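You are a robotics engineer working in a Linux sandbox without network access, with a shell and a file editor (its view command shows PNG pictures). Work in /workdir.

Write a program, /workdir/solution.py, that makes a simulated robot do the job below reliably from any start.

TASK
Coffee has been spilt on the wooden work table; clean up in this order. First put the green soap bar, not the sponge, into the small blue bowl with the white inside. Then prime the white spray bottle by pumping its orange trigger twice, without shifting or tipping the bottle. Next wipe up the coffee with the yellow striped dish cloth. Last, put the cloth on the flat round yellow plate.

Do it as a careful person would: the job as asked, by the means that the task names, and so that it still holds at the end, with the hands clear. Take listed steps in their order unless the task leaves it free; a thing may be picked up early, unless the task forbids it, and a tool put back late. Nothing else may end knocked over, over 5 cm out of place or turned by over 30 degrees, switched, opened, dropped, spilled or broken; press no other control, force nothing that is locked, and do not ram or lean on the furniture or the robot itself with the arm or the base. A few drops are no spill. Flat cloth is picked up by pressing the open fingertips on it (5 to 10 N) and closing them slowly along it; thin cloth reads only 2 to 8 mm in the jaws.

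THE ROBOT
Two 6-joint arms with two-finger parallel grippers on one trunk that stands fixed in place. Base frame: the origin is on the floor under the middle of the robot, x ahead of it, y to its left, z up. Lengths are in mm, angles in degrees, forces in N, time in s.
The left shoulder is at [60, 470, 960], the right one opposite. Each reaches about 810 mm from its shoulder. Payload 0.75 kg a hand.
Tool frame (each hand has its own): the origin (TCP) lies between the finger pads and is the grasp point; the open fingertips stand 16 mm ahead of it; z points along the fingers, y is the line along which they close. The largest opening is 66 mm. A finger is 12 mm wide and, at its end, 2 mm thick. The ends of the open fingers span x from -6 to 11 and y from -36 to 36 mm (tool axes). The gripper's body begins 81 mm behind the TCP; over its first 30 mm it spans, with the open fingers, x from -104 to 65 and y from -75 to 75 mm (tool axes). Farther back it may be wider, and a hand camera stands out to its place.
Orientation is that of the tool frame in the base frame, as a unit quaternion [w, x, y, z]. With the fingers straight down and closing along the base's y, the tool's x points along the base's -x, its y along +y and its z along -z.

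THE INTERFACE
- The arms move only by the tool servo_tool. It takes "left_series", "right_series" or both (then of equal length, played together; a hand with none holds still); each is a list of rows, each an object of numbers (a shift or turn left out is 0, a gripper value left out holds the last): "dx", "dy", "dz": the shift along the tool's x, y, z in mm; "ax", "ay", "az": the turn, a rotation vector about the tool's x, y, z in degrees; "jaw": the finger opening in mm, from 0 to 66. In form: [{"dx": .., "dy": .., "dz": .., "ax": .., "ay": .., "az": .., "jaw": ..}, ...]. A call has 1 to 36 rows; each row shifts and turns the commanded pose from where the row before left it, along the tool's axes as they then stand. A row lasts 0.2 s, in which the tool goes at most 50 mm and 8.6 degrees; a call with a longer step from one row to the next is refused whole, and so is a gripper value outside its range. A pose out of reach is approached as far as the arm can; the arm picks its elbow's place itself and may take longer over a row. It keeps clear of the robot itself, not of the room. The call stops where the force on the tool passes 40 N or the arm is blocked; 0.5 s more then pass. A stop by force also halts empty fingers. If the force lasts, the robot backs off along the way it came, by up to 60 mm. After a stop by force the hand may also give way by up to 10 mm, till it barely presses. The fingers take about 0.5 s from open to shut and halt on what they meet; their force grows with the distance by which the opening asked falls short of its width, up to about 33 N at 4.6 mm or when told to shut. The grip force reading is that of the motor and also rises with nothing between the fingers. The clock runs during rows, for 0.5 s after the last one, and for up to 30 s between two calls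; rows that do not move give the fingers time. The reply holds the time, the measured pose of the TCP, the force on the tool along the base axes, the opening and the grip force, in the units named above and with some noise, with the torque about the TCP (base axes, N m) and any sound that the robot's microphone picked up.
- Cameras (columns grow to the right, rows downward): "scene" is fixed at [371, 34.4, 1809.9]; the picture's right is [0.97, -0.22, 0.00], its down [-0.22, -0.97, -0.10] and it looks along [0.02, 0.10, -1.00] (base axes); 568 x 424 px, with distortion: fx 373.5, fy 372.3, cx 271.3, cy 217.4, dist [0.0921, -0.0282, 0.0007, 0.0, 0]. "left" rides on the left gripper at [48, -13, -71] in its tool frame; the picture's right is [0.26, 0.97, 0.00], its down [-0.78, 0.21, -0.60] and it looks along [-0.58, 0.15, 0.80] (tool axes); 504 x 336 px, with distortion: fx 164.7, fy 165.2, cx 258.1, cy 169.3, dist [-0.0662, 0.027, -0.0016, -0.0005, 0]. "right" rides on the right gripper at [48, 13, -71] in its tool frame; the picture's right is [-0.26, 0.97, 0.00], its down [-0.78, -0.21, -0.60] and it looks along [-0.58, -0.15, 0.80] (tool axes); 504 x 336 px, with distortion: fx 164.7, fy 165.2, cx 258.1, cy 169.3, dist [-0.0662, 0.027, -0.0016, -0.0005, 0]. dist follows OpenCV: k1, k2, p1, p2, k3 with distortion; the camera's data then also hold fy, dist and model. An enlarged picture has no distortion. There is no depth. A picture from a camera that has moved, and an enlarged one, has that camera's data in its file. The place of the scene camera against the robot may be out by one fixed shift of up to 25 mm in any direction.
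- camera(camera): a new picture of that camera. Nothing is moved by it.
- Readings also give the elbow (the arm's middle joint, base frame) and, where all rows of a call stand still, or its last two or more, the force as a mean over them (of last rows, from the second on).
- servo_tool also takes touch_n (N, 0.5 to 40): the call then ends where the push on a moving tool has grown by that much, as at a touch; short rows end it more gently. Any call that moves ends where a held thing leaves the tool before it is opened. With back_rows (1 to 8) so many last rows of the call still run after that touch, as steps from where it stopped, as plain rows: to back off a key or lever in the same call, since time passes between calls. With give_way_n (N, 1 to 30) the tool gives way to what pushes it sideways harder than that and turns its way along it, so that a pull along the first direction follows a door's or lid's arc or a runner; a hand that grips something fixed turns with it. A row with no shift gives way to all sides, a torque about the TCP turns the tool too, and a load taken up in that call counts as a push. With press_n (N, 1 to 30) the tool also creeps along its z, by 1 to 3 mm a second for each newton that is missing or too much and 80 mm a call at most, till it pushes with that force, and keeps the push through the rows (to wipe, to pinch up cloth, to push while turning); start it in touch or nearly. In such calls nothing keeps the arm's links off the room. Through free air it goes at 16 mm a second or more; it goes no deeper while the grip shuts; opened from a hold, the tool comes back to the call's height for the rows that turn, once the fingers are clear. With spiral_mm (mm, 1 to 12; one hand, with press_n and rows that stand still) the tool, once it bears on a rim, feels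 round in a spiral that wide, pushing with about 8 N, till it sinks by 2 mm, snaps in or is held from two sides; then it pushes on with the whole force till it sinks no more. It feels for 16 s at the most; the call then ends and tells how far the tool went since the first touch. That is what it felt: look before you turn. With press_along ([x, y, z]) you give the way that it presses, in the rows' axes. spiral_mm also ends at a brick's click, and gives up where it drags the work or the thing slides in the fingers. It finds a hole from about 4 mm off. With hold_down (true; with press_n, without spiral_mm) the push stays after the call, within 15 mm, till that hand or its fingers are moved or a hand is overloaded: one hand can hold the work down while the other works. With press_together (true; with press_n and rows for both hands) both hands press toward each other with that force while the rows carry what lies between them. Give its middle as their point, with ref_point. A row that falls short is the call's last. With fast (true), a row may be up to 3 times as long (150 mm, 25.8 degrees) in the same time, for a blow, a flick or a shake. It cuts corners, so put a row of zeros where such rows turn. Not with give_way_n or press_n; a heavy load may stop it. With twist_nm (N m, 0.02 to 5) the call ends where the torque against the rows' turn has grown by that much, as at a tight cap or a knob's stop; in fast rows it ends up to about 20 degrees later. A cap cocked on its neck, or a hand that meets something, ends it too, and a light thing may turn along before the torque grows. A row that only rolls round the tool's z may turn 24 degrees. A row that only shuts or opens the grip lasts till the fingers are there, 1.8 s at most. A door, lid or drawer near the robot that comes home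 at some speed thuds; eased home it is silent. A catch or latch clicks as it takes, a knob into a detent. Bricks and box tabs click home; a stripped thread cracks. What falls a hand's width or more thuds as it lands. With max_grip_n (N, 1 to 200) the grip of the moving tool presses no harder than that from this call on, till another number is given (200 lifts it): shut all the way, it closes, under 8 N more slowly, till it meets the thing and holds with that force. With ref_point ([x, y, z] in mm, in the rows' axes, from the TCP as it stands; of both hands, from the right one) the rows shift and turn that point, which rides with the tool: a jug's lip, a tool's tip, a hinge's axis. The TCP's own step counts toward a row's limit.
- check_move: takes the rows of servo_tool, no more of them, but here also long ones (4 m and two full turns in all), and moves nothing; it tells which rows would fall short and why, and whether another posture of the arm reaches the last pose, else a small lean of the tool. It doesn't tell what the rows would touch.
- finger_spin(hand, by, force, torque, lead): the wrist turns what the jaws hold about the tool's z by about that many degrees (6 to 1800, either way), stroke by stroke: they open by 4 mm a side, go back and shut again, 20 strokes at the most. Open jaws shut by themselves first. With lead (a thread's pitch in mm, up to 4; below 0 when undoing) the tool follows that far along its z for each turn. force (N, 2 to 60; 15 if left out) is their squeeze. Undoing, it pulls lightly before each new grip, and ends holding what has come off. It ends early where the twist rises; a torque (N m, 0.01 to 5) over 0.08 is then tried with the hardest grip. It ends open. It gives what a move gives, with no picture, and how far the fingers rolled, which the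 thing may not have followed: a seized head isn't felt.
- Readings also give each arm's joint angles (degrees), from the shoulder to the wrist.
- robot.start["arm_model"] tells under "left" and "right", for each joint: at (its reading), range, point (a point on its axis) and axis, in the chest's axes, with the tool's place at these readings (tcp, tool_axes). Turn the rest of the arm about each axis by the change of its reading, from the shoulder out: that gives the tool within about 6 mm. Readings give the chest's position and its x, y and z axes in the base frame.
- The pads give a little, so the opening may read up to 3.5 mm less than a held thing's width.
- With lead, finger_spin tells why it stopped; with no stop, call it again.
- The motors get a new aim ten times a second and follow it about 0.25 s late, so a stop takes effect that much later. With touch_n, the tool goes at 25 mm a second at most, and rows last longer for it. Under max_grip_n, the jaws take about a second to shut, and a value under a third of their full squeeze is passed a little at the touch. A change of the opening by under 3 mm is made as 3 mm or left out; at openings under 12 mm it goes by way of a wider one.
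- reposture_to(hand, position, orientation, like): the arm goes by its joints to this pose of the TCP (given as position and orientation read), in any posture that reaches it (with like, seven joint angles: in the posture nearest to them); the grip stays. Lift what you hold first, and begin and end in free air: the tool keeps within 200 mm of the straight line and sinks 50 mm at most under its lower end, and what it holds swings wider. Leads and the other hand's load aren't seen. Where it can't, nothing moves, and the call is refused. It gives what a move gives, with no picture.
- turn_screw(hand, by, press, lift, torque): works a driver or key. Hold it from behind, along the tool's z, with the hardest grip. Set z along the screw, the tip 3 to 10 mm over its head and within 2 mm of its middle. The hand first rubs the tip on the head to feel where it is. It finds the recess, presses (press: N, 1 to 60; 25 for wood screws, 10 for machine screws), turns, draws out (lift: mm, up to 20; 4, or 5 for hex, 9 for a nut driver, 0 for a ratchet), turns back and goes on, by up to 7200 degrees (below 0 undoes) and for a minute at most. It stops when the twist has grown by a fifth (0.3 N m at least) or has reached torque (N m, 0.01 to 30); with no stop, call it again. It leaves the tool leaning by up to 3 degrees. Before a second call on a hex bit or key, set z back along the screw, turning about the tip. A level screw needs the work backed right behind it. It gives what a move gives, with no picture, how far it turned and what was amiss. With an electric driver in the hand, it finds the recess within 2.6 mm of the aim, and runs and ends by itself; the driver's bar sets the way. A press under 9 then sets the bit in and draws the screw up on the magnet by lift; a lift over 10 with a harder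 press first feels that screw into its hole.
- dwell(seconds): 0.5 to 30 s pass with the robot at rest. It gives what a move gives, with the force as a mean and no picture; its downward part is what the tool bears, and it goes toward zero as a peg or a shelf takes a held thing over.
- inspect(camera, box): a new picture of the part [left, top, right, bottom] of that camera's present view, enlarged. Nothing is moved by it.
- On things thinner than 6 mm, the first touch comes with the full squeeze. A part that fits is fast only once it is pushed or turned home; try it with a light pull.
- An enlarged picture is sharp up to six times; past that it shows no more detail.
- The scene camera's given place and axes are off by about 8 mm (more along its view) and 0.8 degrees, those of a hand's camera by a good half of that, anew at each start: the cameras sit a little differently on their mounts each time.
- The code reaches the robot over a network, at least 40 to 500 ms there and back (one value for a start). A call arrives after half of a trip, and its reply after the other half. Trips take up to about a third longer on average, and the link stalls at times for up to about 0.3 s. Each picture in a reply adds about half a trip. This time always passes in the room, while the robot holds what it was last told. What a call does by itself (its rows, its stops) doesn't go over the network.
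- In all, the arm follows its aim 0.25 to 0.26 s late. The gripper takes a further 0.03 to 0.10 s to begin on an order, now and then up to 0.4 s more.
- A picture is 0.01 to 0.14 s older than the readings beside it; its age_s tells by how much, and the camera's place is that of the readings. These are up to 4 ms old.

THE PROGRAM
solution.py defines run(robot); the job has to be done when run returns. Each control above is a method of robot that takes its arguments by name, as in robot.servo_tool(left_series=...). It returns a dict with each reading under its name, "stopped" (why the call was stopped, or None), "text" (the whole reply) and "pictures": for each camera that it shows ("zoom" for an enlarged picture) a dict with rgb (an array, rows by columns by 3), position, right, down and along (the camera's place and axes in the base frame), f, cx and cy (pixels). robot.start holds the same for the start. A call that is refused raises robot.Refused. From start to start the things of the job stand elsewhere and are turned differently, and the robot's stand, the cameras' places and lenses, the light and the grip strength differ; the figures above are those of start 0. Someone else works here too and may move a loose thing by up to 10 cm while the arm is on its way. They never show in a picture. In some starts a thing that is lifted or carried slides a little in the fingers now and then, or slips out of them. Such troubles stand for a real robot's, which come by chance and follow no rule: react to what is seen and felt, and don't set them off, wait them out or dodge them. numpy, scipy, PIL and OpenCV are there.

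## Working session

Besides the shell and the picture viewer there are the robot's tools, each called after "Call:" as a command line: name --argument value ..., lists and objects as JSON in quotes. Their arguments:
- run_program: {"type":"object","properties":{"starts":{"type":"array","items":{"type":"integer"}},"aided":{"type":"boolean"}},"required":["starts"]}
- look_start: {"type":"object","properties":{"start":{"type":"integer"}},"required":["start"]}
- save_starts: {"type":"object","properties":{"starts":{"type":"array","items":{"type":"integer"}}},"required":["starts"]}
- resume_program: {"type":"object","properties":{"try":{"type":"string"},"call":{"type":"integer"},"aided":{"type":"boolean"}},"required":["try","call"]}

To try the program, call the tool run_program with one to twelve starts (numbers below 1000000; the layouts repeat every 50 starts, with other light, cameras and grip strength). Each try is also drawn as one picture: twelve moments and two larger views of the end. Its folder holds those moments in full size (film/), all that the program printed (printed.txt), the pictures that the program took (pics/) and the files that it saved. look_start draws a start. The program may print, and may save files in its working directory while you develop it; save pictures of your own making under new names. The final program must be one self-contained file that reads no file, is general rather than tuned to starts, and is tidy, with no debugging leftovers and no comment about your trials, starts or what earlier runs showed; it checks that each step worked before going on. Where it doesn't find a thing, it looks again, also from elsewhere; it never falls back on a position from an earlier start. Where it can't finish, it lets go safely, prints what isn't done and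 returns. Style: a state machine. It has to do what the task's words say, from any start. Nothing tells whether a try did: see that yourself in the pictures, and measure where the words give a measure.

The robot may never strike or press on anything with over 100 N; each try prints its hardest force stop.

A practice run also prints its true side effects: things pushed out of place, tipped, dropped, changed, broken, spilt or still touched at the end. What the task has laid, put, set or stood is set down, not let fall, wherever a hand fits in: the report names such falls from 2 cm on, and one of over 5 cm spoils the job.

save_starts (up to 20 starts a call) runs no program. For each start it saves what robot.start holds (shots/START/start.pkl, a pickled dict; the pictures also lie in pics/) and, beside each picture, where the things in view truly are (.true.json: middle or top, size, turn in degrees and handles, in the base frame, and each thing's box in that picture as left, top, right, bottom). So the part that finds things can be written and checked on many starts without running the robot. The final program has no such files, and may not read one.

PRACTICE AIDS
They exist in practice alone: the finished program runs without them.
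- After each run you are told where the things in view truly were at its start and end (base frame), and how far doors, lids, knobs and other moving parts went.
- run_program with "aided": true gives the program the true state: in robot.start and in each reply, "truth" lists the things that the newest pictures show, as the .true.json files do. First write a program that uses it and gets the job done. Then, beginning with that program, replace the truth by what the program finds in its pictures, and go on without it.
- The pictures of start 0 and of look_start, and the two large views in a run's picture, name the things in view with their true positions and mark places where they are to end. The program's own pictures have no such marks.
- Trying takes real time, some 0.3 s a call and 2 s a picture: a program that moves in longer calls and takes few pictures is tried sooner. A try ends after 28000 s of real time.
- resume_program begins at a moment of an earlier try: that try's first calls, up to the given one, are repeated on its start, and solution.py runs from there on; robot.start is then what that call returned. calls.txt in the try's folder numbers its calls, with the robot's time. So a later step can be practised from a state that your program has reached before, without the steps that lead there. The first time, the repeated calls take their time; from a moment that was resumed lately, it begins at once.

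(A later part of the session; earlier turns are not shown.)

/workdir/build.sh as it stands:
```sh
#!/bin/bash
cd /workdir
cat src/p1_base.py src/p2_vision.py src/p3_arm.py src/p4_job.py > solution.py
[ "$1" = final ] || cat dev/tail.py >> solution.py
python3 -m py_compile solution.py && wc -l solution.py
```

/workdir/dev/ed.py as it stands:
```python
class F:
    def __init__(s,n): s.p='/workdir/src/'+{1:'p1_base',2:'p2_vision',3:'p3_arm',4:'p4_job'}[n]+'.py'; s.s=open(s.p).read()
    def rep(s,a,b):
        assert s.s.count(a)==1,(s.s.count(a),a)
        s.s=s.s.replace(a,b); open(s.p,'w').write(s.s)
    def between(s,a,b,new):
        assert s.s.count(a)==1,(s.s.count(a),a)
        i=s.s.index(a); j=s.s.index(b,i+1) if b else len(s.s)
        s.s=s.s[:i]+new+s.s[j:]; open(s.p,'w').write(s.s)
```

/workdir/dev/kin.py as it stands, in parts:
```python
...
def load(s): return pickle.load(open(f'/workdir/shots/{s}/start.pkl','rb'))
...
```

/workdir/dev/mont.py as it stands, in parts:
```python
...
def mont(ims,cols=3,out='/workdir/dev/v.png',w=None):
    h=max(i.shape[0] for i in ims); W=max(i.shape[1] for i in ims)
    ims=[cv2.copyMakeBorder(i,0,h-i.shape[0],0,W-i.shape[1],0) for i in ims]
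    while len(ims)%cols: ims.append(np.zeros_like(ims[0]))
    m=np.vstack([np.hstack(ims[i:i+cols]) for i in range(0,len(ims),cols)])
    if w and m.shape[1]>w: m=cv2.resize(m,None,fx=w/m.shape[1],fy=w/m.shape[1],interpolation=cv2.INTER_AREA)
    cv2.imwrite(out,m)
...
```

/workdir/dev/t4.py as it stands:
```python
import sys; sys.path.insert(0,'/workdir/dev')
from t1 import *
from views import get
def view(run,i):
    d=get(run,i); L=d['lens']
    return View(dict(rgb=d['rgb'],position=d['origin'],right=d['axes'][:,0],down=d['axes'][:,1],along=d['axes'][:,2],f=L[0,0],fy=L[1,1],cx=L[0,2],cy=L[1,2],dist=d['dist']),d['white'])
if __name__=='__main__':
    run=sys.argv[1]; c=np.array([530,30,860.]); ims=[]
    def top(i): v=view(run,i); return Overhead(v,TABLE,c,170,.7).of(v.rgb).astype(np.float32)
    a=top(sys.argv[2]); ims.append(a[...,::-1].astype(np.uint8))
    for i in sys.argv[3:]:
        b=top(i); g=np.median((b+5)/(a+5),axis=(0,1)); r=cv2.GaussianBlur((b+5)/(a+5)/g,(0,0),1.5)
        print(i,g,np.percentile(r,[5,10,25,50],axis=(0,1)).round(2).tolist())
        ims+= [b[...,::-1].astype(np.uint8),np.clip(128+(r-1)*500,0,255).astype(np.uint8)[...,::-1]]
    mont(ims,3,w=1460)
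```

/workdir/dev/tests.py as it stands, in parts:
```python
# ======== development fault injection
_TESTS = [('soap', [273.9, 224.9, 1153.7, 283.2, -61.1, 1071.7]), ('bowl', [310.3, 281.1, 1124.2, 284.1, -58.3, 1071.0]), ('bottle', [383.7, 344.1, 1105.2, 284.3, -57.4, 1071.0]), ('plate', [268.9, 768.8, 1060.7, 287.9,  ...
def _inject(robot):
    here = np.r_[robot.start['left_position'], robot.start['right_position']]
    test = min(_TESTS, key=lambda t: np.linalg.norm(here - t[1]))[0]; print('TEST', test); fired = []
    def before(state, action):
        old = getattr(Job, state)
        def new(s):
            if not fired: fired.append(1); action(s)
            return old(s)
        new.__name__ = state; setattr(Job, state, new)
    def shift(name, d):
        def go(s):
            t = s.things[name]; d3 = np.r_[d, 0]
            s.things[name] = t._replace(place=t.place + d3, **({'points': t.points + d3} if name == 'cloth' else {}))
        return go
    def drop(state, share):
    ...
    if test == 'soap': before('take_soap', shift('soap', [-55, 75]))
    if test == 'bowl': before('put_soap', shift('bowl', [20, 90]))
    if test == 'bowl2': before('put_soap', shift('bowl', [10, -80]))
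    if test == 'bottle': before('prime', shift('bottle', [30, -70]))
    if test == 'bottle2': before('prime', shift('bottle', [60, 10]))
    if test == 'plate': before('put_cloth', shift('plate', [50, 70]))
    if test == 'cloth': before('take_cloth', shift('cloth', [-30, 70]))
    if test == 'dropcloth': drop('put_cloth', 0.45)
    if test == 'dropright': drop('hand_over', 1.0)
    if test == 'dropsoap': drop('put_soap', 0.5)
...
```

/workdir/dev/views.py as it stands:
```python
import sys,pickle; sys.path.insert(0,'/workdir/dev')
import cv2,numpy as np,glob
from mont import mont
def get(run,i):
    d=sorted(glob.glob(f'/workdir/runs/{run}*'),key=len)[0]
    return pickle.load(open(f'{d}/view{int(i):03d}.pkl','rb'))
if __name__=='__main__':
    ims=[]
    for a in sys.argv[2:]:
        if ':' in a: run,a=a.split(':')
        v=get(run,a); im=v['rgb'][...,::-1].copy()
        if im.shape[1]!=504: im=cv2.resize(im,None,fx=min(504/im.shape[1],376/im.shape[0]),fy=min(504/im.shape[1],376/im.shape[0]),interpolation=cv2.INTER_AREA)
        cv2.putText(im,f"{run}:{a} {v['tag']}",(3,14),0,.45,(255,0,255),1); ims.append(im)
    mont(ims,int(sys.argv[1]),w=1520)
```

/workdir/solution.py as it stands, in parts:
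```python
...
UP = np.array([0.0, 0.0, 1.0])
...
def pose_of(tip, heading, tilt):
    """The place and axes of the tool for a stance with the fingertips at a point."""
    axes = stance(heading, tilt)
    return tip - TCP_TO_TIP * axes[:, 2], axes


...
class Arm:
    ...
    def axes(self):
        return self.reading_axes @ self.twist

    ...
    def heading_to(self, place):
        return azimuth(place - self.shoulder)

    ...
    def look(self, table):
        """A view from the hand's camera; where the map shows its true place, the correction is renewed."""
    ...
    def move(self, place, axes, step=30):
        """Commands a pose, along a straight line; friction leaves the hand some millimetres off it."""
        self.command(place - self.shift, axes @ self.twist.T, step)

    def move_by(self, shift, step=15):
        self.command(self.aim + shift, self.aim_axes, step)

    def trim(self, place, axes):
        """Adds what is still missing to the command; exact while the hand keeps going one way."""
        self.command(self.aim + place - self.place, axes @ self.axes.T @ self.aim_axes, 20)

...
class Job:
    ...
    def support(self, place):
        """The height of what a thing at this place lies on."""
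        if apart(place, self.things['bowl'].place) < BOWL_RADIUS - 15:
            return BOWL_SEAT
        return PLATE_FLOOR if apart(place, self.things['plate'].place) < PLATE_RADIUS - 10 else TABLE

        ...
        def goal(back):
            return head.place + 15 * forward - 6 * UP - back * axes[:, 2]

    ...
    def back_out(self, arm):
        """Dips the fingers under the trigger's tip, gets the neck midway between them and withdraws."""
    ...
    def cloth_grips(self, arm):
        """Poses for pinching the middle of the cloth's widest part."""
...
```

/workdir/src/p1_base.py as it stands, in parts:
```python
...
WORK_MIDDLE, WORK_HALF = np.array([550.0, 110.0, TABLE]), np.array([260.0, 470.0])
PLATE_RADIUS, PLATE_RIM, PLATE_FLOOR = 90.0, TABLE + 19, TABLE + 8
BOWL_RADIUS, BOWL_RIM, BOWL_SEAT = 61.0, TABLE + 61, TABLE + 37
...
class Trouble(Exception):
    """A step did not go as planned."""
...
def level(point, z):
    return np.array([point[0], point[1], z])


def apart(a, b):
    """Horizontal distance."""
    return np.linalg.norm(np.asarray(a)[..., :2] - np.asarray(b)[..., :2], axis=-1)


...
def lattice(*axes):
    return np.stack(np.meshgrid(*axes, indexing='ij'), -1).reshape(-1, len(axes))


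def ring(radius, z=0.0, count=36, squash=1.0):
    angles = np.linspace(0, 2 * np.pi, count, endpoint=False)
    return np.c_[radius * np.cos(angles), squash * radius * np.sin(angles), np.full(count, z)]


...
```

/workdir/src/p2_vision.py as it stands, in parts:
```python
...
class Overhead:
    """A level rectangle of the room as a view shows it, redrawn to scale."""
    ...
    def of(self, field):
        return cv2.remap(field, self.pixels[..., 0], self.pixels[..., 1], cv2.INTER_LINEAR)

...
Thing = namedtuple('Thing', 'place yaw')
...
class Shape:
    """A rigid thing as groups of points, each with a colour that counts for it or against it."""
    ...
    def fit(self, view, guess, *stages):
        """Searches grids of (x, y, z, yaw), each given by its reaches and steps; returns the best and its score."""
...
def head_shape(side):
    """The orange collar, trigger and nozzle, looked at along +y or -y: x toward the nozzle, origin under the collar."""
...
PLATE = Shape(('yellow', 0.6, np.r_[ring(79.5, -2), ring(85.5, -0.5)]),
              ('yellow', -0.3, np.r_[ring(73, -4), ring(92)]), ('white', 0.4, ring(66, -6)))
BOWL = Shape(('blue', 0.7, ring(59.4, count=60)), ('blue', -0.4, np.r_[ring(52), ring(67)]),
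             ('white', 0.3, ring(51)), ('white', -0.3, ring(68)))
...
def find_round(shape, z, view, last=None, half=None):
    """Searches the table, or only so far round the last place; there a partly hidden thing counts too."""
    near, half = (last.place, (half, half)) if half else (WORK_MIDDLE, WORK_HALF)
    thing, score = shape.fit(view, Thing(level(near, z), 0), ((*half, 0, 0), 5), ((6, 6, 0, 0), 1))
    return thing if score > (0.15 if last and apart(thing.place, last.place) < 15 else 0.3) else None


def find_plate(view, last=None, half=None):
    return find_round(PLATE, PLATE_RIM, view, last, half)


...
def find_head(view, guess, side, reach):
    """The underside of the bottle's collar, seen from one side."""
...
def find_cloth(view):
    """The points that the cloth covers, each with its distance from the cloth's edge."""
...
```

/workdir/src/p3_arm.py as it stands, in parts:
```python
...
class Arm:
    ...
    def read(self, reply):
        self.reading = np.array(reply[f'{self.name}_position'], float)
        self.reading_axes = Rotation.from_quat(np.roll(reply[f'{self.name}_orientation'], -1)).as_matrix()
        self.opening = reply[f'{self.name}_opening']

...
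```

```bash
cd /workdir && python3 - <<'E'
import sys; sys.path.insert(0,'dev')
from ed import F
f=F(2)
f.rep("""PLATE = Shape(('yellow', 0.6, np.r_[ring(79.5, -2), ring(85.5, -0.5)]),
              ('yellow', -0.3, np.r_[ring(73, -4), ring(92)]), ('white', 0.4, ring(66, -6)))
""","""PLATE = Shape(('yellow', 0.6, np.r_[ring(79.5, -2), ring(85.5, -0.5)]), ('yellow', -0.3, ring(73, -4)),
              ('yellow', -0.3, ring(95)), ('white', 0.4, ring(66, -6)), ('white', -0.4, ring(98)))
""".replace("('yellow', -0.3, ring(73, -4)),\n              ('yellow', -0.3, ring(95)),","('white', 0.4, ring(66, -6)),\n              ('yellow', -0.3, np.r_[ring(73, -4), ring(92)]),").replace(" ('white', 0.4, ring(66, -6)), ('white', -0.4"," ('white', -0.4"))
f.rep("""    return thing if score > (0.15 if last and apart(thing.place, last.place) < 15 else 0.3) else None
""","""    if last:
        unmoved, score_there = shape.fit(view, last, ((8, 8, 0, 0), 1))
        if score_there + 0.15 > max(score, 0.3) and apart(thing.place, unmoved.place) > 25 or 0.15 < score_there >= score:
            return unmoved
    return thing if score > 0.3 else None
""")
f.between("    if last:\n        unmoved","\n\ndef find_plate","""    if last and (score < 0.3 or apart(thing.place, last.place) > 25):
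        unmoved, score_there = shape.fit(view, last, ((10, 10, 0, 0), 1))
        if score_there + 0.15 > max(score, 0.3):
            return unmoved
    return thing if score > 0.3 else None
""")
f.between("def find_head(","def find_soap",'''def find_head(view, guess, side, tolerance):
    """The underside of the bottle's collar, seen from one side."""
    head, score = head_shape(side).fit(view, guess, ((36, 36, 24, 0), 3), ((5, 5, 4, 0), 1), ((2, 2, 2, 0), 0.5))
    if score < 0.47 or np.linalg.norm(head.place - guess.place) > tolerance:
        raise Trouble('the head of the bottle is not where it was')
    return head


''')
E
grep -n "^PLATE" -A2 src/p2_vision.py; cat > dev/t26.py <<'E'
import sys,re,glob; sys.path.insert(0,'/workdir/dev')
from t4 import *
E=[];S=[]
for d in sorted(glob.glob('/workdir/runs/02[789]*')):
    run=d.split('/')[-1]; L=open(d+'/log.txt').read().split('\n')
    if run.endswith('029_start26'): continue
    for a,b in zip(L,L[1:]):
        if 'find_head [' in b and 'look v' in a:
            p=np.array(re.search(r'\[([^\]]*)\]',b)[1].split(),float); yaw=float(re.search(r'yaw (\S+)',b)[1]); v=view(run,re.search(r'look v(\d+)',a)[1]); SC.clear()
            try: h=find_head(v,Thing(p+np.random.uniform(-8,8,3),yaw),1,99)
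            except Trouble: print(run,a[:20],'FAIL',SC); continue
            E.append(h.place-p); S.append(SC[-1])
E=np.array(E); print(len(E),np.abs(E).max(0),E.std(0),np.sort(S)[:6]*100)
v=view('029_start26',8); SC.clear()
try: print(find_head(v,Thing(np.array([604,130,1069.]),271),1,26))
except Trouble: print('rejected',SC)
E
time python3 dev/t26.py; cat > dev/t27.py <<'E'
import sys,re,glob; sys.path.insert(0,'/workdir/dev')
from t4 import *
R=[]
for d in sorted(glob.glob('/workdir/runs/02[789]*')):
    run=d.split('/')[-1]; L=open(d+'/log.txt').read().split('\n')
    ids=[int(re.search(r'scene v(\d+)',l).group(1)) for l in L if ' scene v' in l]
    v0=view(run,0); r=[]
    for shape,z in ((PLATE,PLATE_RIM),(BOWL,BOWL_RIM)):
        p=find_round(shape,z,v0); v=view(run,ids[-1])
        true=shape.fit(v,p,((10,10,0,0),1))[1]
        poses=np.r_[level(WORK_MIDDLE,z),0]+lattice(np.arange(-260,261,5),np.arange(-470,471,5),[0],[0]); poses=poses[apart(poses,p.place)>30]
        r+=[true,shape.score(v,v.colours,poses).max()]
    R.append(r)
R=np.array(R)*100; print('plate true min',np.sort(R[:,0])[:4],'false max',np.sort(R[:,1])[-4:],'bowl true',np.sort(R[:,2])[:4],'false',np.sort(R[:,3])[-4:])
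E
python3 dev/t27.py
```

```text
224:PLATE = Shape(('yellow', 0.6, np.r_[ring(79.5, -2), ring(85.5, -0.5)]), ('white', 0.4, ring(66, -6)),
225-              ('yellow', -0.3, np.r_[ring(73, -4), ring(92)]), ('white', -0.4, ring(98)))
226-BOWL = Shape(('blue', 0.7, ring(59.4, count=60)), ('blue', -0.4, np.r_[ring(52), ring(67)]),
93 [3.1 1.  3.2] [0.8 0.3 0.6] [57. 58. 58. 58. 58. 59.]
rejected [0.44]
plate true min [49.  50.5 51.2 52.7] false max [26.  26.6 27.9 27.9] bowl true [43.6 46.1 49.8 52.1] false [22.6 22.9 24.1 24.6]
real	0m15.202s
user	0m15.058s
sys	0m0.271s
```

```bash
cd /workdir && python3 - <<'E'
import sys; sys.path.insert(0,'dev')
from ed import F
f=F(4)
f.rep("""        self.things, self.done, self.pumps, self.wipes = {}, set(), 0, 0
""","""        self.things, self.done = {}, set()
        self.pumps, self.round_neck = 0, False
""")
f.between("        head = find_head(arm.look(self.table), head, side, 36)","        while self.pumps < 2:",'''        head = find_head(arm.look(self.table), head, side, 26)
        arm.move(goal(95), axes)
        for backs in ((68, 52), (43, 36), (29, 23, 16, 10, 5)):
            from_hand = (head.place - arm.place) @ arm.axes
            view = arm.look(self.table)
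            head = find_head(view, Thing(arm.place + arm.axes @ from_hand, head.yaw), side, 16)
            self.round_neck = backs[0] < 30
            for back in backs:
                if (goal(back) - arm.place) @ axes[:, 2] > 2:
                    arm.trim(goal(back), axes)
        if np.any(np.abs((arm.place - goal(5)) @ axes) > (7, 3, 8)):
            raise Trouble('the fingers are not round the trigger')
''')
f.rep("""        arm.move_by(-45 * along + 10 * UP, 8)
""","""        arm.move_by(-45 * along + 10 * UP, 8)
        self.round_neck = False
""")
f.rep("""                if arm.axes[2, 0] > 0.5 and apart(arm.place, self.things['bottle'].place) < 130:
                    self.back_out(arm)
""","""                if arm is self.left and self.round_neck:
                    self.back_out(arm)
                elif arm.axes[2, 0] > 0.5:
                    arm.move_by(-60 * level(arm.axes[:, 2], 0))
""")
f.between("    def cloth_grips(self, arm):","    def take_cloth",'''    def cloth_grips(self, arm):
        """Poses for pinching the cloth: the middle of its widest part first, then spots farther out."""
        cloth = self.things['cloth']
        inner = cloth.points[cloth.depths > min(40, 0.7 * cloth.depths.max())]
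        outer = cloth.points[cloth.depths > 12]
        outer = outer[apart(outer, cloth.place).argsort()][::len(outer) // 25 + 1]
        radial = arm.heading_to(cloth.place)
        return [pose_of(level(spot, self.support(spot) + 4), heading, tilt)
                for spot in (inner[apart(inner, cloth.place).argmin()], *outer) for tilt in (25, 32, 39)
                for heading in (0, radial, radial - 30, radial + 30, radial - 60)]

''')
E
grep -n "wipes" src/*.py; python3 - <<'E'
import sys,pickle; sys.path.insert(0,'/workdir/dev')
from kin import load
import re
tests={34:'bottle2',35:'bottle3',36:'bottle4',37:'bottle5',38:'dropcloth',39:'dropcloth2',22:'dropcloth3',26:'bottle2'}
key={s:(list(load(s)['left_position'])+list(load(s)['right_position'])) for s in tests}
t=open('/workdir/dev/tests.py').read()
t=re.sub(r'_TESTS = .*','_TESTS = %r'%[(tests[s],key[s]) for s in tests],t)
t=t.replace("    if test == 'dropright'","""    if test == 'dropcloth2': drop('put_cloth', 0.2)
    if test == 'dropcloth3': drop('put_cloth', 0.7)
    if test == 'bottle3': before('prime', shift('bottle', [90, -10]))
    if test == 'bottle4': before('prime', shift('bottle', [10, 15]))
    if test == 'bottle5':
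        global find_head
        real = find_head
        def wrong(*a):
            h = real(*a)
            if not fired: fired.append(1); h = h._replace(place=h.place + [35, -20, 0])
            return h
        find_head = wrong
    if test == 'dropright'""")
open('/workdir/dev/tests.py','w').write(t)
E
./build.sh && cat dev/tests.py >> solution.py && python3 -m py_compile solution.py
```

```text
1097 solution.py
```

Call:
run_program --starts '[34,35,36,37,38,39,22,26]' --aided true

```text
start 34: the program ran to its end; ended at 235 s after 141 calls; force stops 0; side effects: none; picture: runs/030_start34/film.png
truly, at the start (base frame, mm): olive oil soap bar middle [520.0, 370.0, 884.0], turned -90.0 degrees; grater bowl top [438.0, 169.0, 867.0], turned -73.0 degrees; spray bottle trigger middle [590.0, 131.0, 1085.0], turned to -0.0 degrees (shut 0.0, open 20.0); dish cloth middle [510.0, -117.0, 862.0], its own corners [[398.0, -67.0, 861.0], [399.0, -68.0, 863.0], [614.0, -63.0, 863.0], [616.0, -61.0, 861.0]], 54% lying open; side plate middle [520.0, 370.0, 869.0], turned -90.0 degrees; small blue bowl middle [438.0, 169.0, 891.0], turned -73.0 degrees; spray bottle middle [590.0, 167.0, 995.0], turned 90.0 degrees
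truly, at the end (base frame, mm): olive oil soap bar middle [438.0, 169.0, 914.0], turned -51.0 degrees; spray bottle trigger middle [590.0, 134.0, 1085.0], turned to -0.0 degrees (shut 0.0, open 20.0); dish cloth middle [514.0, 346.0, 884.0], its own corners [[513.0, 306.0, 874.0], [521.0, 299.0, 877.0], [450.0, 370.0, 873.0], [453.0, 387.0, 875.0]], 22% lying open; side plate middle [520.0, 370.0, 869.0], turned -90.0 degrees; small blue bowl middle [438.0, 169.0, 891.0], turned -73.0 degrees; tomato jar middle [486.0, -389.0, 902.0], turned -87.0 degrees; spray bottle middle [590.0, 171.0, 995.0], turned 90.0 degrees
truly, parts that move: spray bottle trigger turns from 0 (shut) to 20 (open) degrees: -0 at the start, -0 to 20 on the way, -0 at the end; work table right drawer slides from 0 (shut) to 340 (open) mm: 0 at the start, 0 to 0 on the way, 0 at the end; almond cracker lever turns from -75 (shut) to 3 (open) degrees: -75 at the start, -75 to -75 on the way, -75 at the end; citrus press ram slides from 0 (shut) to 75 (open) mm: -0 at the start, -0 to -0 on the way, -0 at the end; citrus press lever turns from 0 (shut) to 100 (open) degrees: -0 at the start, -0 to -0 on the way, -0 at the end; clock pendulum turns from -14 (shut) to 14 (open) degrees: 0 at the start, 0 to 0 on the way, 0 at the end
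TEST bottle2
prime: the head of the bottle is not where it was
All done.

start 35: the program ran to its end; ended at 227 s after 141 calls; force stops 0; side effects: none; picture: runs/030_start35/film.png
truly, at the start (base frame, mm): olive oil soap bar middle [520.0, 370.0, 884.0], turned -90.0 degrees; grater bowl top [464.0, 174.0, 867.0], turned 173.0 degrees; spray bottle trigger middle [590.0, 131.0, 1085.0], turned to -0.0 degrees (shut 0.0, open 20.0); dish cloth middle [510.0, -117.0, 862.0], its own corners [[398.0, -67.0, 861.0], [399.0, -68.0, 863.0], [614.0, -63.0, 863.0], [616.0, -61.0, 861.0]], 54% lying open; side plate middle [520.0, 370.0, 869.0], turned -90.0 degrees; small blue bowl middle [464.0, 174.0, 891.0], turned 173.0 degrees; spray bottle middle [590.0, 167.0, 995.0], turned 90.0 degrees; almond middle [465.0, 583.0, 875.0], turned 95.0 degrees; almond middle [497.0, 566.0, 875.0], turned 64.0 degrees; almond middle [530.0, 567.0, 875.0], turned 74.0 degrees; almond middle [472.0, 612.0, 875.0], turned -21.0 degrees; almond dish middle [510.0, 600.0, 877.0], turned 90.0 degrees
truly, at the end (base frame, mm): olive oil soap bar middle [463.0, 173.0, 911.0], turned -50.0 degrees; grater bowl top [463.0, 173.0, 867.0], turned 171.0 degrees; spray bottle trigger middle [589.0, 130.0, 1085.0], turned to -0.0 degrees (shut 0.0, open 20.0); dish cloth middle [528.0, 374.0, 882.0], its own corners [[520.0, 330.0, 869.0], [551.0, 301.0, 876.0], [481.0, 412.0, 872.0], [485.0, 407.0, 869.0]], 23% lying open; side plate middle [520.0, 370.0, 869.0], turned -90.0 degrees; small blue bowl middle [463.0, 173.0, 891.0], turned 171.0 degrees; tomato jar middle [486.0, -389.0, 902.0], turned -87.0 degrees; spray bottle middle [590.0, 166.0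, 995.0], turned 88.0 degrees
truly, parts that move: spray bottle trigger turns from 0 (shut) to 20 (open) degrees: -0 at the start, -0 to 20 on the way, -0 at the end; almond cracker lever turns from -75 (shut) to 3 (open) degrees: -75 at the start, -75 to -75 on the way, -75 at the end; work table middle drawer slides from 0 (shut) to 340 (open) mm: 0 at the start, 0 to 0 on the way, 0 at the end; work table right drawer slides from 0 (shut) to 340 (open) mm: 0 at the start, 0 to 0 on the way, 0 at the end; citrus press ram slides from 0 (shut) to 75 (open) mm: -0 at the start, -0 to -0 on the way, -0 at the end; clock pendulum turns from -14 (shut) to 14 (open) degrees: 0 at the start, 0 to 0 on the way, 0 at the end
TEST bottle3
prime: the head of the bottle is not where it was
All done.

start 36: the program ran to its end; ended at 227 s after 146 calls; force stops 0; side effects: none; picture: runs/030_start36/film.png
truly, at the start (base frame, mm): olive oil soap bar middle [520.0, 370.0, 884.0], turned -90.0 degrees; grater bowl top [440.0, 176.0, 867.0], turned 52.0 degrees; spray bottle trigger middle [590.0, 131.0, 1085.0], turned to -0.0 degrees (shut 0.0, open 20.0); dish cloth middle [510.0, -117.0, 862.0], its own corners [[398.0, -67.0, 861.0], [399.0, -68.0, 863.0], [614.0, -63.0, 863.0], [616.0, -61.0, 861.0]], 54% lying open; side plate middle [520.0, 370.0, 869.0], turned -90.0 degrees; small blue bowl middle [440.0, 176.0, 891.0], turned 52.0 degrees; spray bottle middle [590.0, 167.0, 995.0], turned 90.0 degrees; almond middle [465.0, 583.0, 875.0], turned 95.0 degrees; almond middle [530.0, 567.0, 875.0], turned 74.0 degrees; almond middle [472.0, 612.0, 875.0], turned -21.0 degrees; almond dish middle [510.0, 600.0, 877.0], turned 90.0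 degrees; almond middle [509.0, 609.0, 875.0], turned -54.0 degrees; almond middle [542.0, 616.0, 875.0], turned 12.0 degrees; almond middle [490.0, 643.0, 875.0], turned -145.0 degrees; almond middle [529.0, 643.0, 875.0], turned -180.0 degrees; almond cracker lever middle [790.0, 342.0, 1104.0], turned to -75.0 degrees (shut -75.0, open 3.0)
truly, at the end (base frame, mm): olive oil soap bar middle [438.0, 170.0, 908.0], turned -53.0 degrees; grater bowl top [438.0, 170.0, 867.0], turned 56.0 degrees; spray bottle trigger middle [588.0, 130.0, 1085.0], turned to -0.0 degrees (shut 0.0, open 20.0); dish cloth middle [522.0, 369.0, 880.0], its own corners [[515.0, 345.0, 869.0], [530.0, 300.0, 879.0], [477.0, 429.0, 875.0], [491.0, 427.0, 871.0]], 23% lying open; side plate middle [520.0, 370.0, 869.0], turned -90.0 degrees; small blue bowl middle [438.0, 170.0, 891.0], turned 56.0 degrees; tomato jar middle [486.0, -389.0, 902.0], turned -87.0 degrees; spray bottle middle [590.0, 167.0, 995.0], turned 87.0 degrees
truly, parts that move: spray bottle trigger turns from 0 (shut) to 20 (open) degrees: -0 at the start, -0 to 20 on the way, -0 at the end; almond cracker lever turns from -75 (shut) to 3 (open) degrees: -75 at the start, -75 to -75 on the way, -75 at the end; work table right drawer slides from 0 (shut) to 340 (open) mm: 0 at the start, 0 to 0 on the way, 0 at the end; citrus press ram slides from 0 (shut) to 75 (open) mm: -0 at the start, -0 to -0 on the way, -0 at the end; citrus press lever turns from 0 (shut) to 100 (open) degrees: -0 at the start, -0 to -0 on the way, -0 at the end; clock pendulum turns from -14 (shut) to 14 (open) degrees: 0 at the start, 0 to 0 on the way, 0 at the end
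TEST bottle4
prime: the head of the bottle is not where it was
All done.

start 37: the program ran to its end; ended at 251 s after 140 calls; force stops 0; side effects: none; picture: runs/030_start37/film.png
truly, at the start (base frame, mm): olive oil soap bar middle [570.0, 370.0, 884.0], turned -90.0 degrees; grater bowl top [490.0, 162.0, 867.0], turned 3.0 degrees; spray bottle trigger middle [640.0, 131.0, 1085.0], turned to -0.0 degrees (shut 0.0, open 20.0); dish cloth middle [560.0, -117.0, 862.0], its own corners [[448.0, -67.0, 861.0], [449.0, -68.0, 863.0], [664.0, -63.0, 863.0], [666.0, -62.0, 861.0]], 54% lying open; side plate middle [570.0, 370.0, 869.0], turned -90.0 degrees; green olive middle [524.0, 800.0, 876.0], turned 32.0 degrees; small blue bowl middle [490.0, 162.0, 891.0], turned 3.0 degrees; green olive middle [543.0, 773.0, 876.0], turned -25.0 degrees; green olive middle [551.0, 813.0, 876.0], turned 83.0 degrees; green olive middle [564.0, 789.0, 876.0], turned -47.0 degrees; olive dish middle [560.0, 800.0, 875.0], turned 90.0 degrees; almond middle [522.0, 612.0, 875.0], turned -21.0 degrees; almond middle [540.0, 643.0, 875.0], turned -145.0 degrees; green olive middle [567.0, 836.0, 876.0], turned -61.0 degrees; green olive middle [590.0, 793.0, 876.0], turned 70.0 degrees; green olive middle [592.0, 820.0, 876.0], turned 102.0 degrees
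truly, at the end (base frame, mm): olive oil soap bar middle [490.0, 162.0, 914.0], turned -53.0 degrees; grater bowl top [490.0, 162.0, 867.0], turned 3.0 degrees; spray bottle trigger middle [640.0, 131.0, 1085.0], turned to -0.0 degrees (shut 0.0, open 20.0); dish cloth middle [591.0, 401.0, 883.0], its own corners [[589.0, 379.0, 869.0], [595.0, 382.0, 871.0], [514.0, 417.0, 878.0], [532.0, 414.0, 870.0]], 23% lying open; side plate middle [570.0, 370.0, 869.0], turned -90.0 degrees; small blue bowl middle [490.0, 162.0, 891.0], turned 3.0 degrees; tomato jar middle [536.0, -389.0, 902.0], turned -87.0 degrees
truly, parts that move: spray bottle trigger turns from 0 (shut) to 20 (open) degrees: -0 at the start, -0 to 20 on the way, -0 at the end; almond cracker lever turns from -75 (shut) to 3 (open) degrees: -75 at the start, -75 to -75 on the way, -75 at the end; work table middle drawer slides from 0 (shut) to 340 (open) mm: 0 at the start, 0 to 0 on the way, 0 at the end; work table right drawer slides from 0 (shut) to 340 (open) mm: 0 at the start, 0 to 0 on the way, 0 at the end; citrus press ram slides from 0 (shut) to 75 (open) mm: -0 at the start, -0 to -0 on the way, -0 at the end; citrus press lever turns from 0 (shut) to 100 (open) degrees: -0 at the start, -0 to -0 on the way, -0 at the end; clock pendulum turns from -14 (shut) to 14 (open) degrees: 0 at the start, 0 to 0 on the way, 0 at the end
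TEST bottle5
prime: the head of the bottle is not where it was
All done.

start 38: the program ran to its end; ended at 297 s after 189 calls; force stops 0; side effects: none; picture: runs/030_start38/film.png
truly, at the start (base frame, mm): olive oil soap bar middle [520.0, 320.0, 884.0], turned -90.0 degrees; grater bowl top [468.0, 126.0, 867.0], turned 162.0 degrees; spray bottle trigger middle [590.0, 81.0, 1085.0], turned to -0.0 degrees (shut 0.0, open 20.0); dish cloth middle [510.0, -167.0, 862.0], its own corners [[398.0, -117.0, 861.0], [399.0, -118.0, 863.0], [614.0, -113.0, 863.0], [616.0, -111.0, 861.0]], 54% lying open; side plate middle [520.0, 320.0, 869.0], turned -90.0 degrees; small blue bowl middle [468.0, 126.0, 891.0], turned 162.0 degrees; spray bottle middle [590.0, 117.0, 995.0], turned 90.0 degrees; almond middle [497.0, 516.0, 875.0], turned 64.0 degrees; almond middle [465.0, 533.0, 875.0], turned 95.0 degrees; almond middle [530.0, 517.0, 875.0], turned 74.0 degrees; almond middle [472.0, 562.0, 875.0], turned -21.0 degrees; almond dish middle [510.0, 550.0, 877.0], turned 90.0 degrees; almond middle [509.0, 559.0, 875.0], turned -54.0 degrees; almond middle [542.0, 566.0, 875.0], turned 12.0 degrees; work table right drawer middle [590.0, 95.0, 731.0], slid to 0.0 (shut 0.0, open 340.0); almond middle [490.0, 593.0, 875.0], turned -145.0 degrees
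truly, at the end (base frame, mm): olive oil soap bar middle [470.0, 127.0, 907.0], turned -51.0 degrees; spray bottle trigger middle [589.0, 83.0, 1085.0], turned to -0.0 degrees (shut 0.0, open 20.0); dish cloth middle [527.0, 299.0, 885.0], its own corners [[571.0, 247.0, 889.0], [557.0, 258.0, 878.0], [440.0, 305.0, 881.0], [542.0, 358.0, 869.0]], 22% lying open; side plate middle [520.0, 322.0, 869.0], turned -91.0 degrees; small blue bowl middle [470.0, 127.0, 891.0], turned 165.0 degrees; tomato jar middle [486.0, -439.0, 902.0], turned -87.0 degrees; spray bottle middle [591.0, 119.0, 995.0], turned 88.0 degrees
truly, parts that move: spray bottle trigger turns from 0 (shut) to 20 (open) degrees: -0 at the start, -0 to 20 on the way, -0 at the end; work table right drawer slides from 0 (shut) to 340 (open) mm: 0 at the start, 0 to 0 on the way, 0 at the end; almond cracker lever turns from -75 (shut) to 3 (open) degrees: -75 at the start, -75 to -75 on the way, -75 at the end; citrus press ram slides from 0 (shut) to 75 (open) mm: -0 at the start, -0 to -0 on the way, -0 at the end; citrus press lever turns from 0 (shut) to 100 (open) degrees: -0 at the start, -0 to -0 on the way, -0 at the end
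TEST dropcloth
put_cloth: forced drop
survey: not to be seen: cloth
survey: not to be seen: cloth
All done.

start 39: the program ran to its end; ended at 361 s after 218 calls; force stops 0; side effects: none; picture: runs/030_start39/film.png
truly, at the start (base frame, mm): olive oil soap bar middle [520.0, 320.0, 884.0], turned -90.0 degrees; grater bowl top [485.0, 148.0, 867.0], turned -89.0 degrees; spray bottle trigger middle [590.0, 81.0, 1085.0], turned to -0.0 degrees (shut 0.0, open 20.0); dish cloth middle [510.0, -167.0, 862.0], its own corners [[398.0, -117.0, 861.0], [399.0, -118.0, 863.0], [614.0, -113.0, 863.0], [616.0, -111.0, 861.0]], 54% lying open; side plate middle [520.0, 320.0, 869.0], turned -90.0 degrees; green olive middle [474.0, 750.0, 876.0], turned 32.0 degrees; green olive middle [493.0, 723.0, 876.0], turned -25.0 degrees; green olive middle [501.0, 763.0, 876.0], turned 83.0 degrees; green olive middle [514.0, 739.0, 876.0], turned -47.0 degrees; olive dish middle [510.0, 750.0, 875.0], turned 90.0 degrees; green olive middle [517.0, 786.0, 876.0], turned -61.0 degrees; green olive middle [540.0, 743.0, 876.0], turned 70.0 degrees; green olive middle [542.0, 770.0, 876.0], turned 102.0 degrees; almond middle [490.0, 593.0, 875.0], turned -145.0 degrees; almond middle [472.0, 562.0, 875.0], turned -21.0 degrees; bean beaker middle [490.0, 970.0, 903.0], turned 90.0 degrees
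truly, at the end (base frame, mm): olive oil soap bar middle [486.0, 147.0, 911.0], turned -60.0 degrees; grater bowl top [486.0, 147.0, 867.0], turned -91.0 degrees; spray bottle trigger middle [588.0, 80.0, 1085.0], turned to -0.0 degrees (shut 0.0, open 20.0); dish cloth middle [525.0, 296.0, 885.0], its own corners [[526.0, 305.0, 884.0], [482.0, 318.0, 886.0], [552.0, 372.0, 870.0], [491.0, 298.0, 869.0]], 19% lying open; side plate middle [520.0, 320.0, 869.0], turned -90.0 degrees; small blue bowl middle [486.0, 147.0, 891.0], turned -91.0 degrees; tomato jar middle [486.0, -439.0, 902.0], turned -87.0 degrees; spray bottle middle [589.0, 117.0, 995.0], turned 88.0 degrees
truly, parts that move: spray bottle trigger turns from 0 (shut) to 20 (open) degrees: -0 at the start, -0 to 20 on the way, -0 at the end; work table right drawer slides from 0 (shut) to 340 (open) mm: 0 at the start, 0 to 0 on the way, 0 at the end; almond cracker lever turns from -75 (shut) to 3 (open) degrees: -75 at the start, -75 to -75 on the way, -75 at the end; citrus press ram slides from 0 (shut) to 75 (open) mm: -0 at the start, -0 to -0 on the way, -0 at the end; citrus press lever turns from 0 (shut) to 100 (open) degrees: -0 at the start, -0 to -0 on the way, -0 at the end
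TEST dropcloth2
put_soap: stopped in row 4 (left hand): the held thing left the tool; the commanded pose is now the measured one
put_soap: stopped in row 4 (left hand): the held thing left the tool; the commanded pose is now the measured one
take_soap: stopped in row 5 (left hand): the held thing left the tool; the commanded pose is now the measured one
put_cloth: forced drop
All done.

start 22: the program ran to its end; ended at 257 s after 134 calls; force stops 0; side effects: none; picture: runs/030_start22/film.png
truly, at the start (base frame, mm): olive oil soap bar middle [470.0, 370.0, 884.0], turned -90.0 degrees; grater bowl top [408.0, 204.0, 867.0], turned 89.0 degrees; spray bottle trigger middle [540.0, 131.0, 1085.0], turned to -0.0 degrees (shut 0.0, open 20.0); dish cloth middle [460.0, -117.0, 862.0], its own corners [[348.0, -67.0, 861.0], [349.0, -68.0, 863.0], [564.0, -63.0, 863.0], [566.0, -61.0, 861.0]], 54% lying open; side plate middle [470.0, 370.0, 869.0], turned -90.0 degrees; almond middle [447.0, 566.0, 875.0], turned 64.0 degrees; almond middle [480.0, 567.0, 875.0], turned 74.0 degrees; small blue bowl middle [408.0, 204.0, 891.0], turned 89.0 degrees; almond middle [415.0, 583.0, 875.0], turned 95.0 degrees; spray bottle middle [540.0, 167.0, 995.0], turned 90.0 degrees; almond dish middle [460.0, 600.0, 877.0], turned 90.0 degrees; almond middle [459.0, 609.0, 875.0], turned -54.0 degrees; almond middle [422.0, 612.0, 875.0], turned -21.0 degrees; almond middle [492.0, 616.0, 875.0], turned 12.0 degrees; almond cracker lever middle [740.0, 342.0, 1104.0], turned to -75.0 degrees (shut -75.0, open 3.0); almond middle [440.0, 643.0, 875.0], turned -145.0 degrees
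truly, at the end (base frame, mm): olive oil soap bar middle [406.0, 202.0, 908.0], turned -55.0 degrees; grater bowl top [406.0, 203.0, 867.0], turned 90.0 degrees; spray bottle trigger middle [538.0, 133.0, 1085.0], turned to -0.0 degrees (shut 0.0, open 20.0); dish cloth middle [466.0, 268.0, 893.0], its own corners [[455.0, 192.0, 926.0], [480.0, 204.0, 924.0], [418.0, 314.0, 880.0], [413.0, 328.0, 880.0]], 24% lying open; side plate middle [470.0, 370.0, 869.0], turned -90.0 degrees; small blue bowl middle [406.0, 203.0, 891.0], turned 90.0 degrees; tomato jar middle [436.0, -389.0, 902.0], turned -87.0 degrees; spray bottle middle [540.0, 170.0, 995.0], turned 87.0 degrees; almond middle [415.0, 583.0, 875.0], turned 95.0 degrees; almond middle [447.0, 566.0, 875.0], turned 64.0 degrees
truly, parts that move: spray bottle trigger turns from 0 (shut) to 20 (open) degrees: -0 at the start, -0 to 20 on the way, -0 at the end; almond cracker lever turns from -75 (shut) to 3 (open) degrees: -75 at the start, -75 to -75 on the way, -75 at the end; work table right drawer slides from 0 (shut) to 340 (open) mm: 0 at the start, 0 to 0 on the way, 0 at the end; citrus press ram slides from 0 (shut) to 75 (open) mm: -0 at the start, -0 to -0 on the way, -0 at the end; citrus press lever turns from 0 (shut) to 100 (open) degrees: -0 at the start, -0 to -0 on the way, -0 at the end; clock pendulum turns from -14 (shut) to 14 (open) degrees: 0 at the start, 0 to 0 on the way, 0 at the end
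TEST dropcloth3
put_cloth: forced drop
take_cloth: the left hand cannot get there
All done.

start 26: the program ran to its end; ended at 220 s after 139 calls; force stops 0; side effects: none; picture: runs/030_start26/film.png
truly, at the start (base frame, mm): olive oil soap bar middle [470.0, 320.0, 884.0], turned -90.0 degrees; grater bowl top [417.0, 149.0, 867.0], turned -7.0 degrees; spray bottle trigger middle [540.0, 81.0, 1085.0], turned to -0.0 degrees (shut 0.0, open 20.0); dish cloth middle [460.0, -167.0, 862.0], its own corners [[348.0, -117.0, 861.0], [349.0, -118.0, 863.0], [564.0, -113.0, 863.0], [566.0, -111.0, 861.0]], 54% lying open; side plate middle [470.0, 320.0, 869.0], turned -90.0 degrees; green olive middle [423.0, 750.0, 876.0], turned 32.0 degrees; green olive middle [443.0, 723.0, 876.0], turned -25.0 degrees; green olive middle [451.0, 763.0, 876.0], turned 83.0 degrees; green olive middle [464.0, 739.0, 876.0], turned -47.0 degrees; olive dish middle [460.0, 750.0, 875.0], turned 90.0 degrees; green olive middle [467.0, 786.0, 876.0], turned -61.0 degrees; green olive middle [490.0, 743.0, 876.0], turned 70.0 degrees; green olive middle [492.0, 770.0, 876.0], turned 102.0 degrees; almond middle [440.0, 593.0, 875.0], turned -145.0 degrees; almond middle [422.0, 562.0, 875.0], turned -21.0 degrees; bean beaker middle [440.0, 970.0, 903.0], turned 90.0 degrees
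truly, at the end (base frame, mm): olive oil soap bar middle [417.0, 149.0, 915.0], turned -57.0 degrees; spray bottle trigger middle [538.0, 81.0, 1085.0], turned to -0.0 degrees (shut 0.0, open 20.0); dish cloth middle [449.0, 310.0, 882.0], its own corners [[416.0, 258.0, 880.0], [422.0, 248.0, 882.0], [388.0, 359.0, 886.0], [443.0, 390.0, 876.0]], 23% lying open; side plate middle [470.0, 320.0, 869.0], turned -90.0 degrees; small blue bowl middle [417.0, 149.0, 891.0], turned -7.0 degrees; spray bottle middle [540.0, 118.0, 995.0], turned 88.0 degrees; almond middle [415.0, 533.0, 875.0], turned 95.0 degrees; almond middle [447.0, 516.0, 875.0], turned 64.0 degrees; almond middle [422.0, 562.0, 875.0], turned -21.0 degrees; almond middle [480.0, 518.0, 875.0], turned 74.0 degrees
truly, parts that move: spray bottle trigger turns from 0 (shut) to 20 (open) degrees: -0 at the start, -0 to 20 on the way, -0 at the end; almond cracker lever turns from -75 (shut) to 3 (open) degrees: -75 at the start, -75 to -75 on the way, -75 at the end; work table right drawer slides from 0 (shut) to 340 (open) mm: 0 at the start, 0 to 0 on the way, 0 at the end; citrus press ram slides from 0 (shut) to 75 (open) mm: -0 at the start, -0 to -0 on the way, -0 at the end; citrus press lever turns from 0 (shut) to 100 (open) degrees: -0 at the start, -0 to -0 on the way, -0 at the end
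TEST bottle2
prime: the head of the bottle is not where it was
All done.
```

```bash
cd /workdir && grep -v "truth" runs/030_start22/log.txt | sed -n '/put_cloth\/new\/set_jaw/,$p' | grep -v " #" | cut -c1-130; echo;  grep -v "truth" runs/030_start38/log.txt | sed -n '/put_cloth\/new\/set_jaw/,$p' | grep "scene\|close_up\|look\|find_cloth" | head -24 | cut -c1-110; echo; grep "take_soap/set_jaw\|take_soap/move_by\|put_soap/move \|truth" runs/030_start39/log.txt | grep -A3 "take_soap/set_jaw" | cut -c1-140
```

```text
 231.9    scene v23
 231.9    find_plate [444. 376. 879.] yaw 0 [0.63]
 231.9    find_bowl [381. 204. 921.] yaw 0 [0.43]
 231.9    find_bottle [520.  175.5 860. ] yaw 268 [0.84, 0.49]
 231.9    find_cloth None []
 231.9    find_soap [384.8 214.6 900. ] yaw 125 [0.18, 0.36]
 231.9    close_up v24
 231.9    find_cloth None []
 231.9    scene v25
 231.9    find_cloth None []
 237.8    look v26  shift=[-28.2   7.2   3.4] twist=[2.3 1.3 1.2] P=[ 299.8  400.8 1085.1] level=-0.6 mount=[ 49.7 -15.7 -67.8] 0.
 242.6    find_cloth [756.4 175.  868. ] n=1357 depth=31 []
 246.2    scene v27
 246.2    find_plate [444. 376. 879.] yaw 0 [0.63]
 246.2    find_bowl [381. 204. 921.] yaw 0 [0.43]
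 246.2    find_bottle [520.  175.5 860. ] yaw 268 [0.84, 0.49]
 246.2    find_cloth None []
 246.2    find_soap [384.9 215.  900. ] yaw 125 [0.18, 0.36]
 246.2    close_up v28
 246.2    find_cloth None []
 246.2    scene v29
 246.2    find_cloth None []
 252.1    look v30  shift=[-27.3   5.6   4.1] twist=[1.6 1.9 1. ] P=[ 306.6  396.3 1093.7] level=1.0 mount=[ 49.7 -15.7 -67.8] 0.9
 256.8    find_cloth [433.8 327.6 868. ] n=1335 depth=22 []

 196.6    scene v23
 196.6    find_cloth None []
 196.6    close_up v24
 196.6    find_cloth None []
 196.6    scene v25
 196.6    find_cloth None []
 200.9    look v26  shift=[-4.2  9.9  9. ] twist=[ 3.2 -0.6  1.2] P=[ 305.4  392.8 1082.8] level=-3.5 mount=[ 
 204.7    find_cloth None []
 206.7    look v27  shift=[-9.6 12.1  6. ] twist=[ 3.8 -0.4  1.5] P=[ 301.8  172.6 1088.5] level=-0.4 mount=[ 
 210.1    find_cloth None []
 212.3    look v28  shift=[-3.6 14.   2.5] twist=[ 1.4 -0.7 -0.2] P=[ 305.  -124.9 1095.3] level=1.2 mount=[ 5
 215.6    find_cloth None []
 218.5    scene v29
 218.5    find_cloth None []
 218.5    close_up v30
 218.5    find_cloth None []
 218.5    scene v31
 218.5    find_cloth None []
 222.7    look v32  shift=[-7.1 12.6  5.8] twist=[ 3.7 -1.   1.4] P=[ 308.8  399.6 1089.3] level=-0.2 mount=[ 
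 226.6    find_cloth None []
 228.6    look v33  shift=[-3.9 14.6  9.1] twist=[5.  0.8 1.6] P=[ 312.6  172.3 1094.8] level=-1.3 mount=[ 49.
 231.8    find_cloth None []
 234.1    look v34  shift=[-2.4 15.4  2.9] twist=[ 1.4 -0.3 -0.2] P=[ 309.2 -121.2 1093.9] level=0.4 mount=[ 5
 237.5    find_cloth None []

  29.7 #18 l take_soap/set_jaw P=[527.5 341.3 894.2] e=[1.5 4.3 0.1] F=[-4.  2.  4.] q=[ 14  29  83  11  67 -82] j=54.2 
  31.4 #19 l take_soap/move_by P=[525.6 340.5 925.9] e=[ -0.4   3.5 -23.2] F=[  0.  -0. -10.] q=[ 14  28  78  11  76 -81] j=54.2 
  33.5 #20 l put_soap/move P=[526.9 343.2 968.7] e=[0. 0. 0.] F=[10. -1.  5.] q=[ 14  28  70   9  86 -79] j=0.0 STOP stopped in row 4 (left 
  41.6       truth l soap bar=[513.0, 322.0, 884.0]/-91.0/0 dish cloth=[510.0, -167.0, 862.0]// side plate=[520.0, 320.0, 869.0]/-90.0/0  bl
--
  60.0 #37 l take_soap/set_jaw P=[520.2 336.4 895.4] e=[0.4 1.6 6.9] F=[-4.  2.  4.] q=[ 14  28  84  13  67 -85] j=54.2 
  61.7 #38 l take_soap/move_by P=[516.7 336.2 928.5] e=[ -3.1   1.4 -15. ] F=[-0.  1. -9.] q=[ 14  27  79  12  75 -83] j=54.2 
  63.9 #39 l put_soap/move P=[515.4 336.8 975.2] e=[0. 0. 0.] F=[12. -2.  4.] q=[ 14  26  73  12  85 -81] j=0.0 STOP stopped in row 4 (left 
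  72.1       truth l soap bar=[510.0, 320.0, 885.0]/-89.0/0 dish cloth=[510.0, -167.0, 862.0]// side plate=[520.0, 320.0, 869.0]/-90.0/0  bl
--
  90.0 #56 l take_soap/set_jaw P=[516.9 340.8 894.6] e=[ 0.9 -0.2  7.9] F=[-2.  0.  5.] q=[ 14  27  86  12  66 -81] j=54.2 
  92.7 #57 l take_soap/move_by P=[513.9 341.  931.6] e=[0. 0. 0.] F=[-2.  1. -1.] q=[ 14  26  81  12  75 -79] j=0.0 STOP stopped in row 5 (l
 101.0       truth l soap bar=[508.0, 319.0, 885.0]/-92.0/1 dish cloth=[510.0, -167.0, 862.0]// side plate=[520.0, 320.0, 869.0]/-90.0/0  bl
 106.0       truth l soap bar=[508.0, 319.0, 885.0]/-92.0/1 dish cloth=[510.0, -167.0, 862.0]// side plate=[520.0, 320.0, 869.0]/-90.0/0  bl
--
 118.6 #74 l take_soap/set_jaw P=[515.9 338.9 895.6] e=[2.3 1.2 7.4] F=[-2.  1.  5.] q=[ 14  27  85  12  67 -84] j=54.2 
 120.3 #75 l take_soap/move_by P=[510.5 339.3 927.9] e=[ -3.1   1.6 -15.3] F=[ -1.   2. -10.] q=[ 14  26  81  11  75 -83] j=54.2 
 121.8 #76 l put_soap/move P=[509.4 339.3 970.6] e=[ -1.1   0.  -16.3] F=[-0.  1. -9.] q=[ 14  25  75  11  84 -81] j=54.2 
 124.7       truth l soap bar=[481.0, 141.0, 975.0]/-66.0/3 dish cloth=[510.0, -167.0, 862.0]// side plate=[520.0, 320.0, 869.0]/-90.0/0  bl
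```

```bash
cd /workdir && cat > dev/t28.py <<'E'
import sys; sys.path.insert(0,'/workdir/dev')
from t4 import *
ims=[]
for a in sys.argv[1:]:
    run,i=a.split(':'); v=view(run,i); p=find_plate(view(run,0)); c=find_cloth(v)
    top=Overhead(v,868,p.place-[0,110,0],190,1.); im=top.of(v.rgb)[...,::-1].copy(); m=top.of(v.colours['cloth'])
    if c:
        for q in c.points[c.depths<3]: cv2.circle(im,tuple((q[:2]-top.corner)[::-1].astype(int).tolist()),1,(255,0,0))
    cv2.putText(im,a,(3,14),0,.45,(255,0,255),1); ims+=[im,cv2.cvtColor((m*255).astype(np.uint8),cv2.COLOR_GRAY2BGR)]
    print(a,v.white,c and (c.place,len(c.points)))
mont(ims,4,w=1520)
E
python3 dev/t28.py 030_start22:23 030_start38:23 030_start38:24 029_start39:22
```

```text
030_start22:23 [255. 247. 236.] None
030_start38:23 [240. 239. 234.] None
030_start38:24 [240. 239. 234.] None
029_start39:22 [243. 241. 238.] (array([513.2, 138.4, 868. ]), 2353)
```

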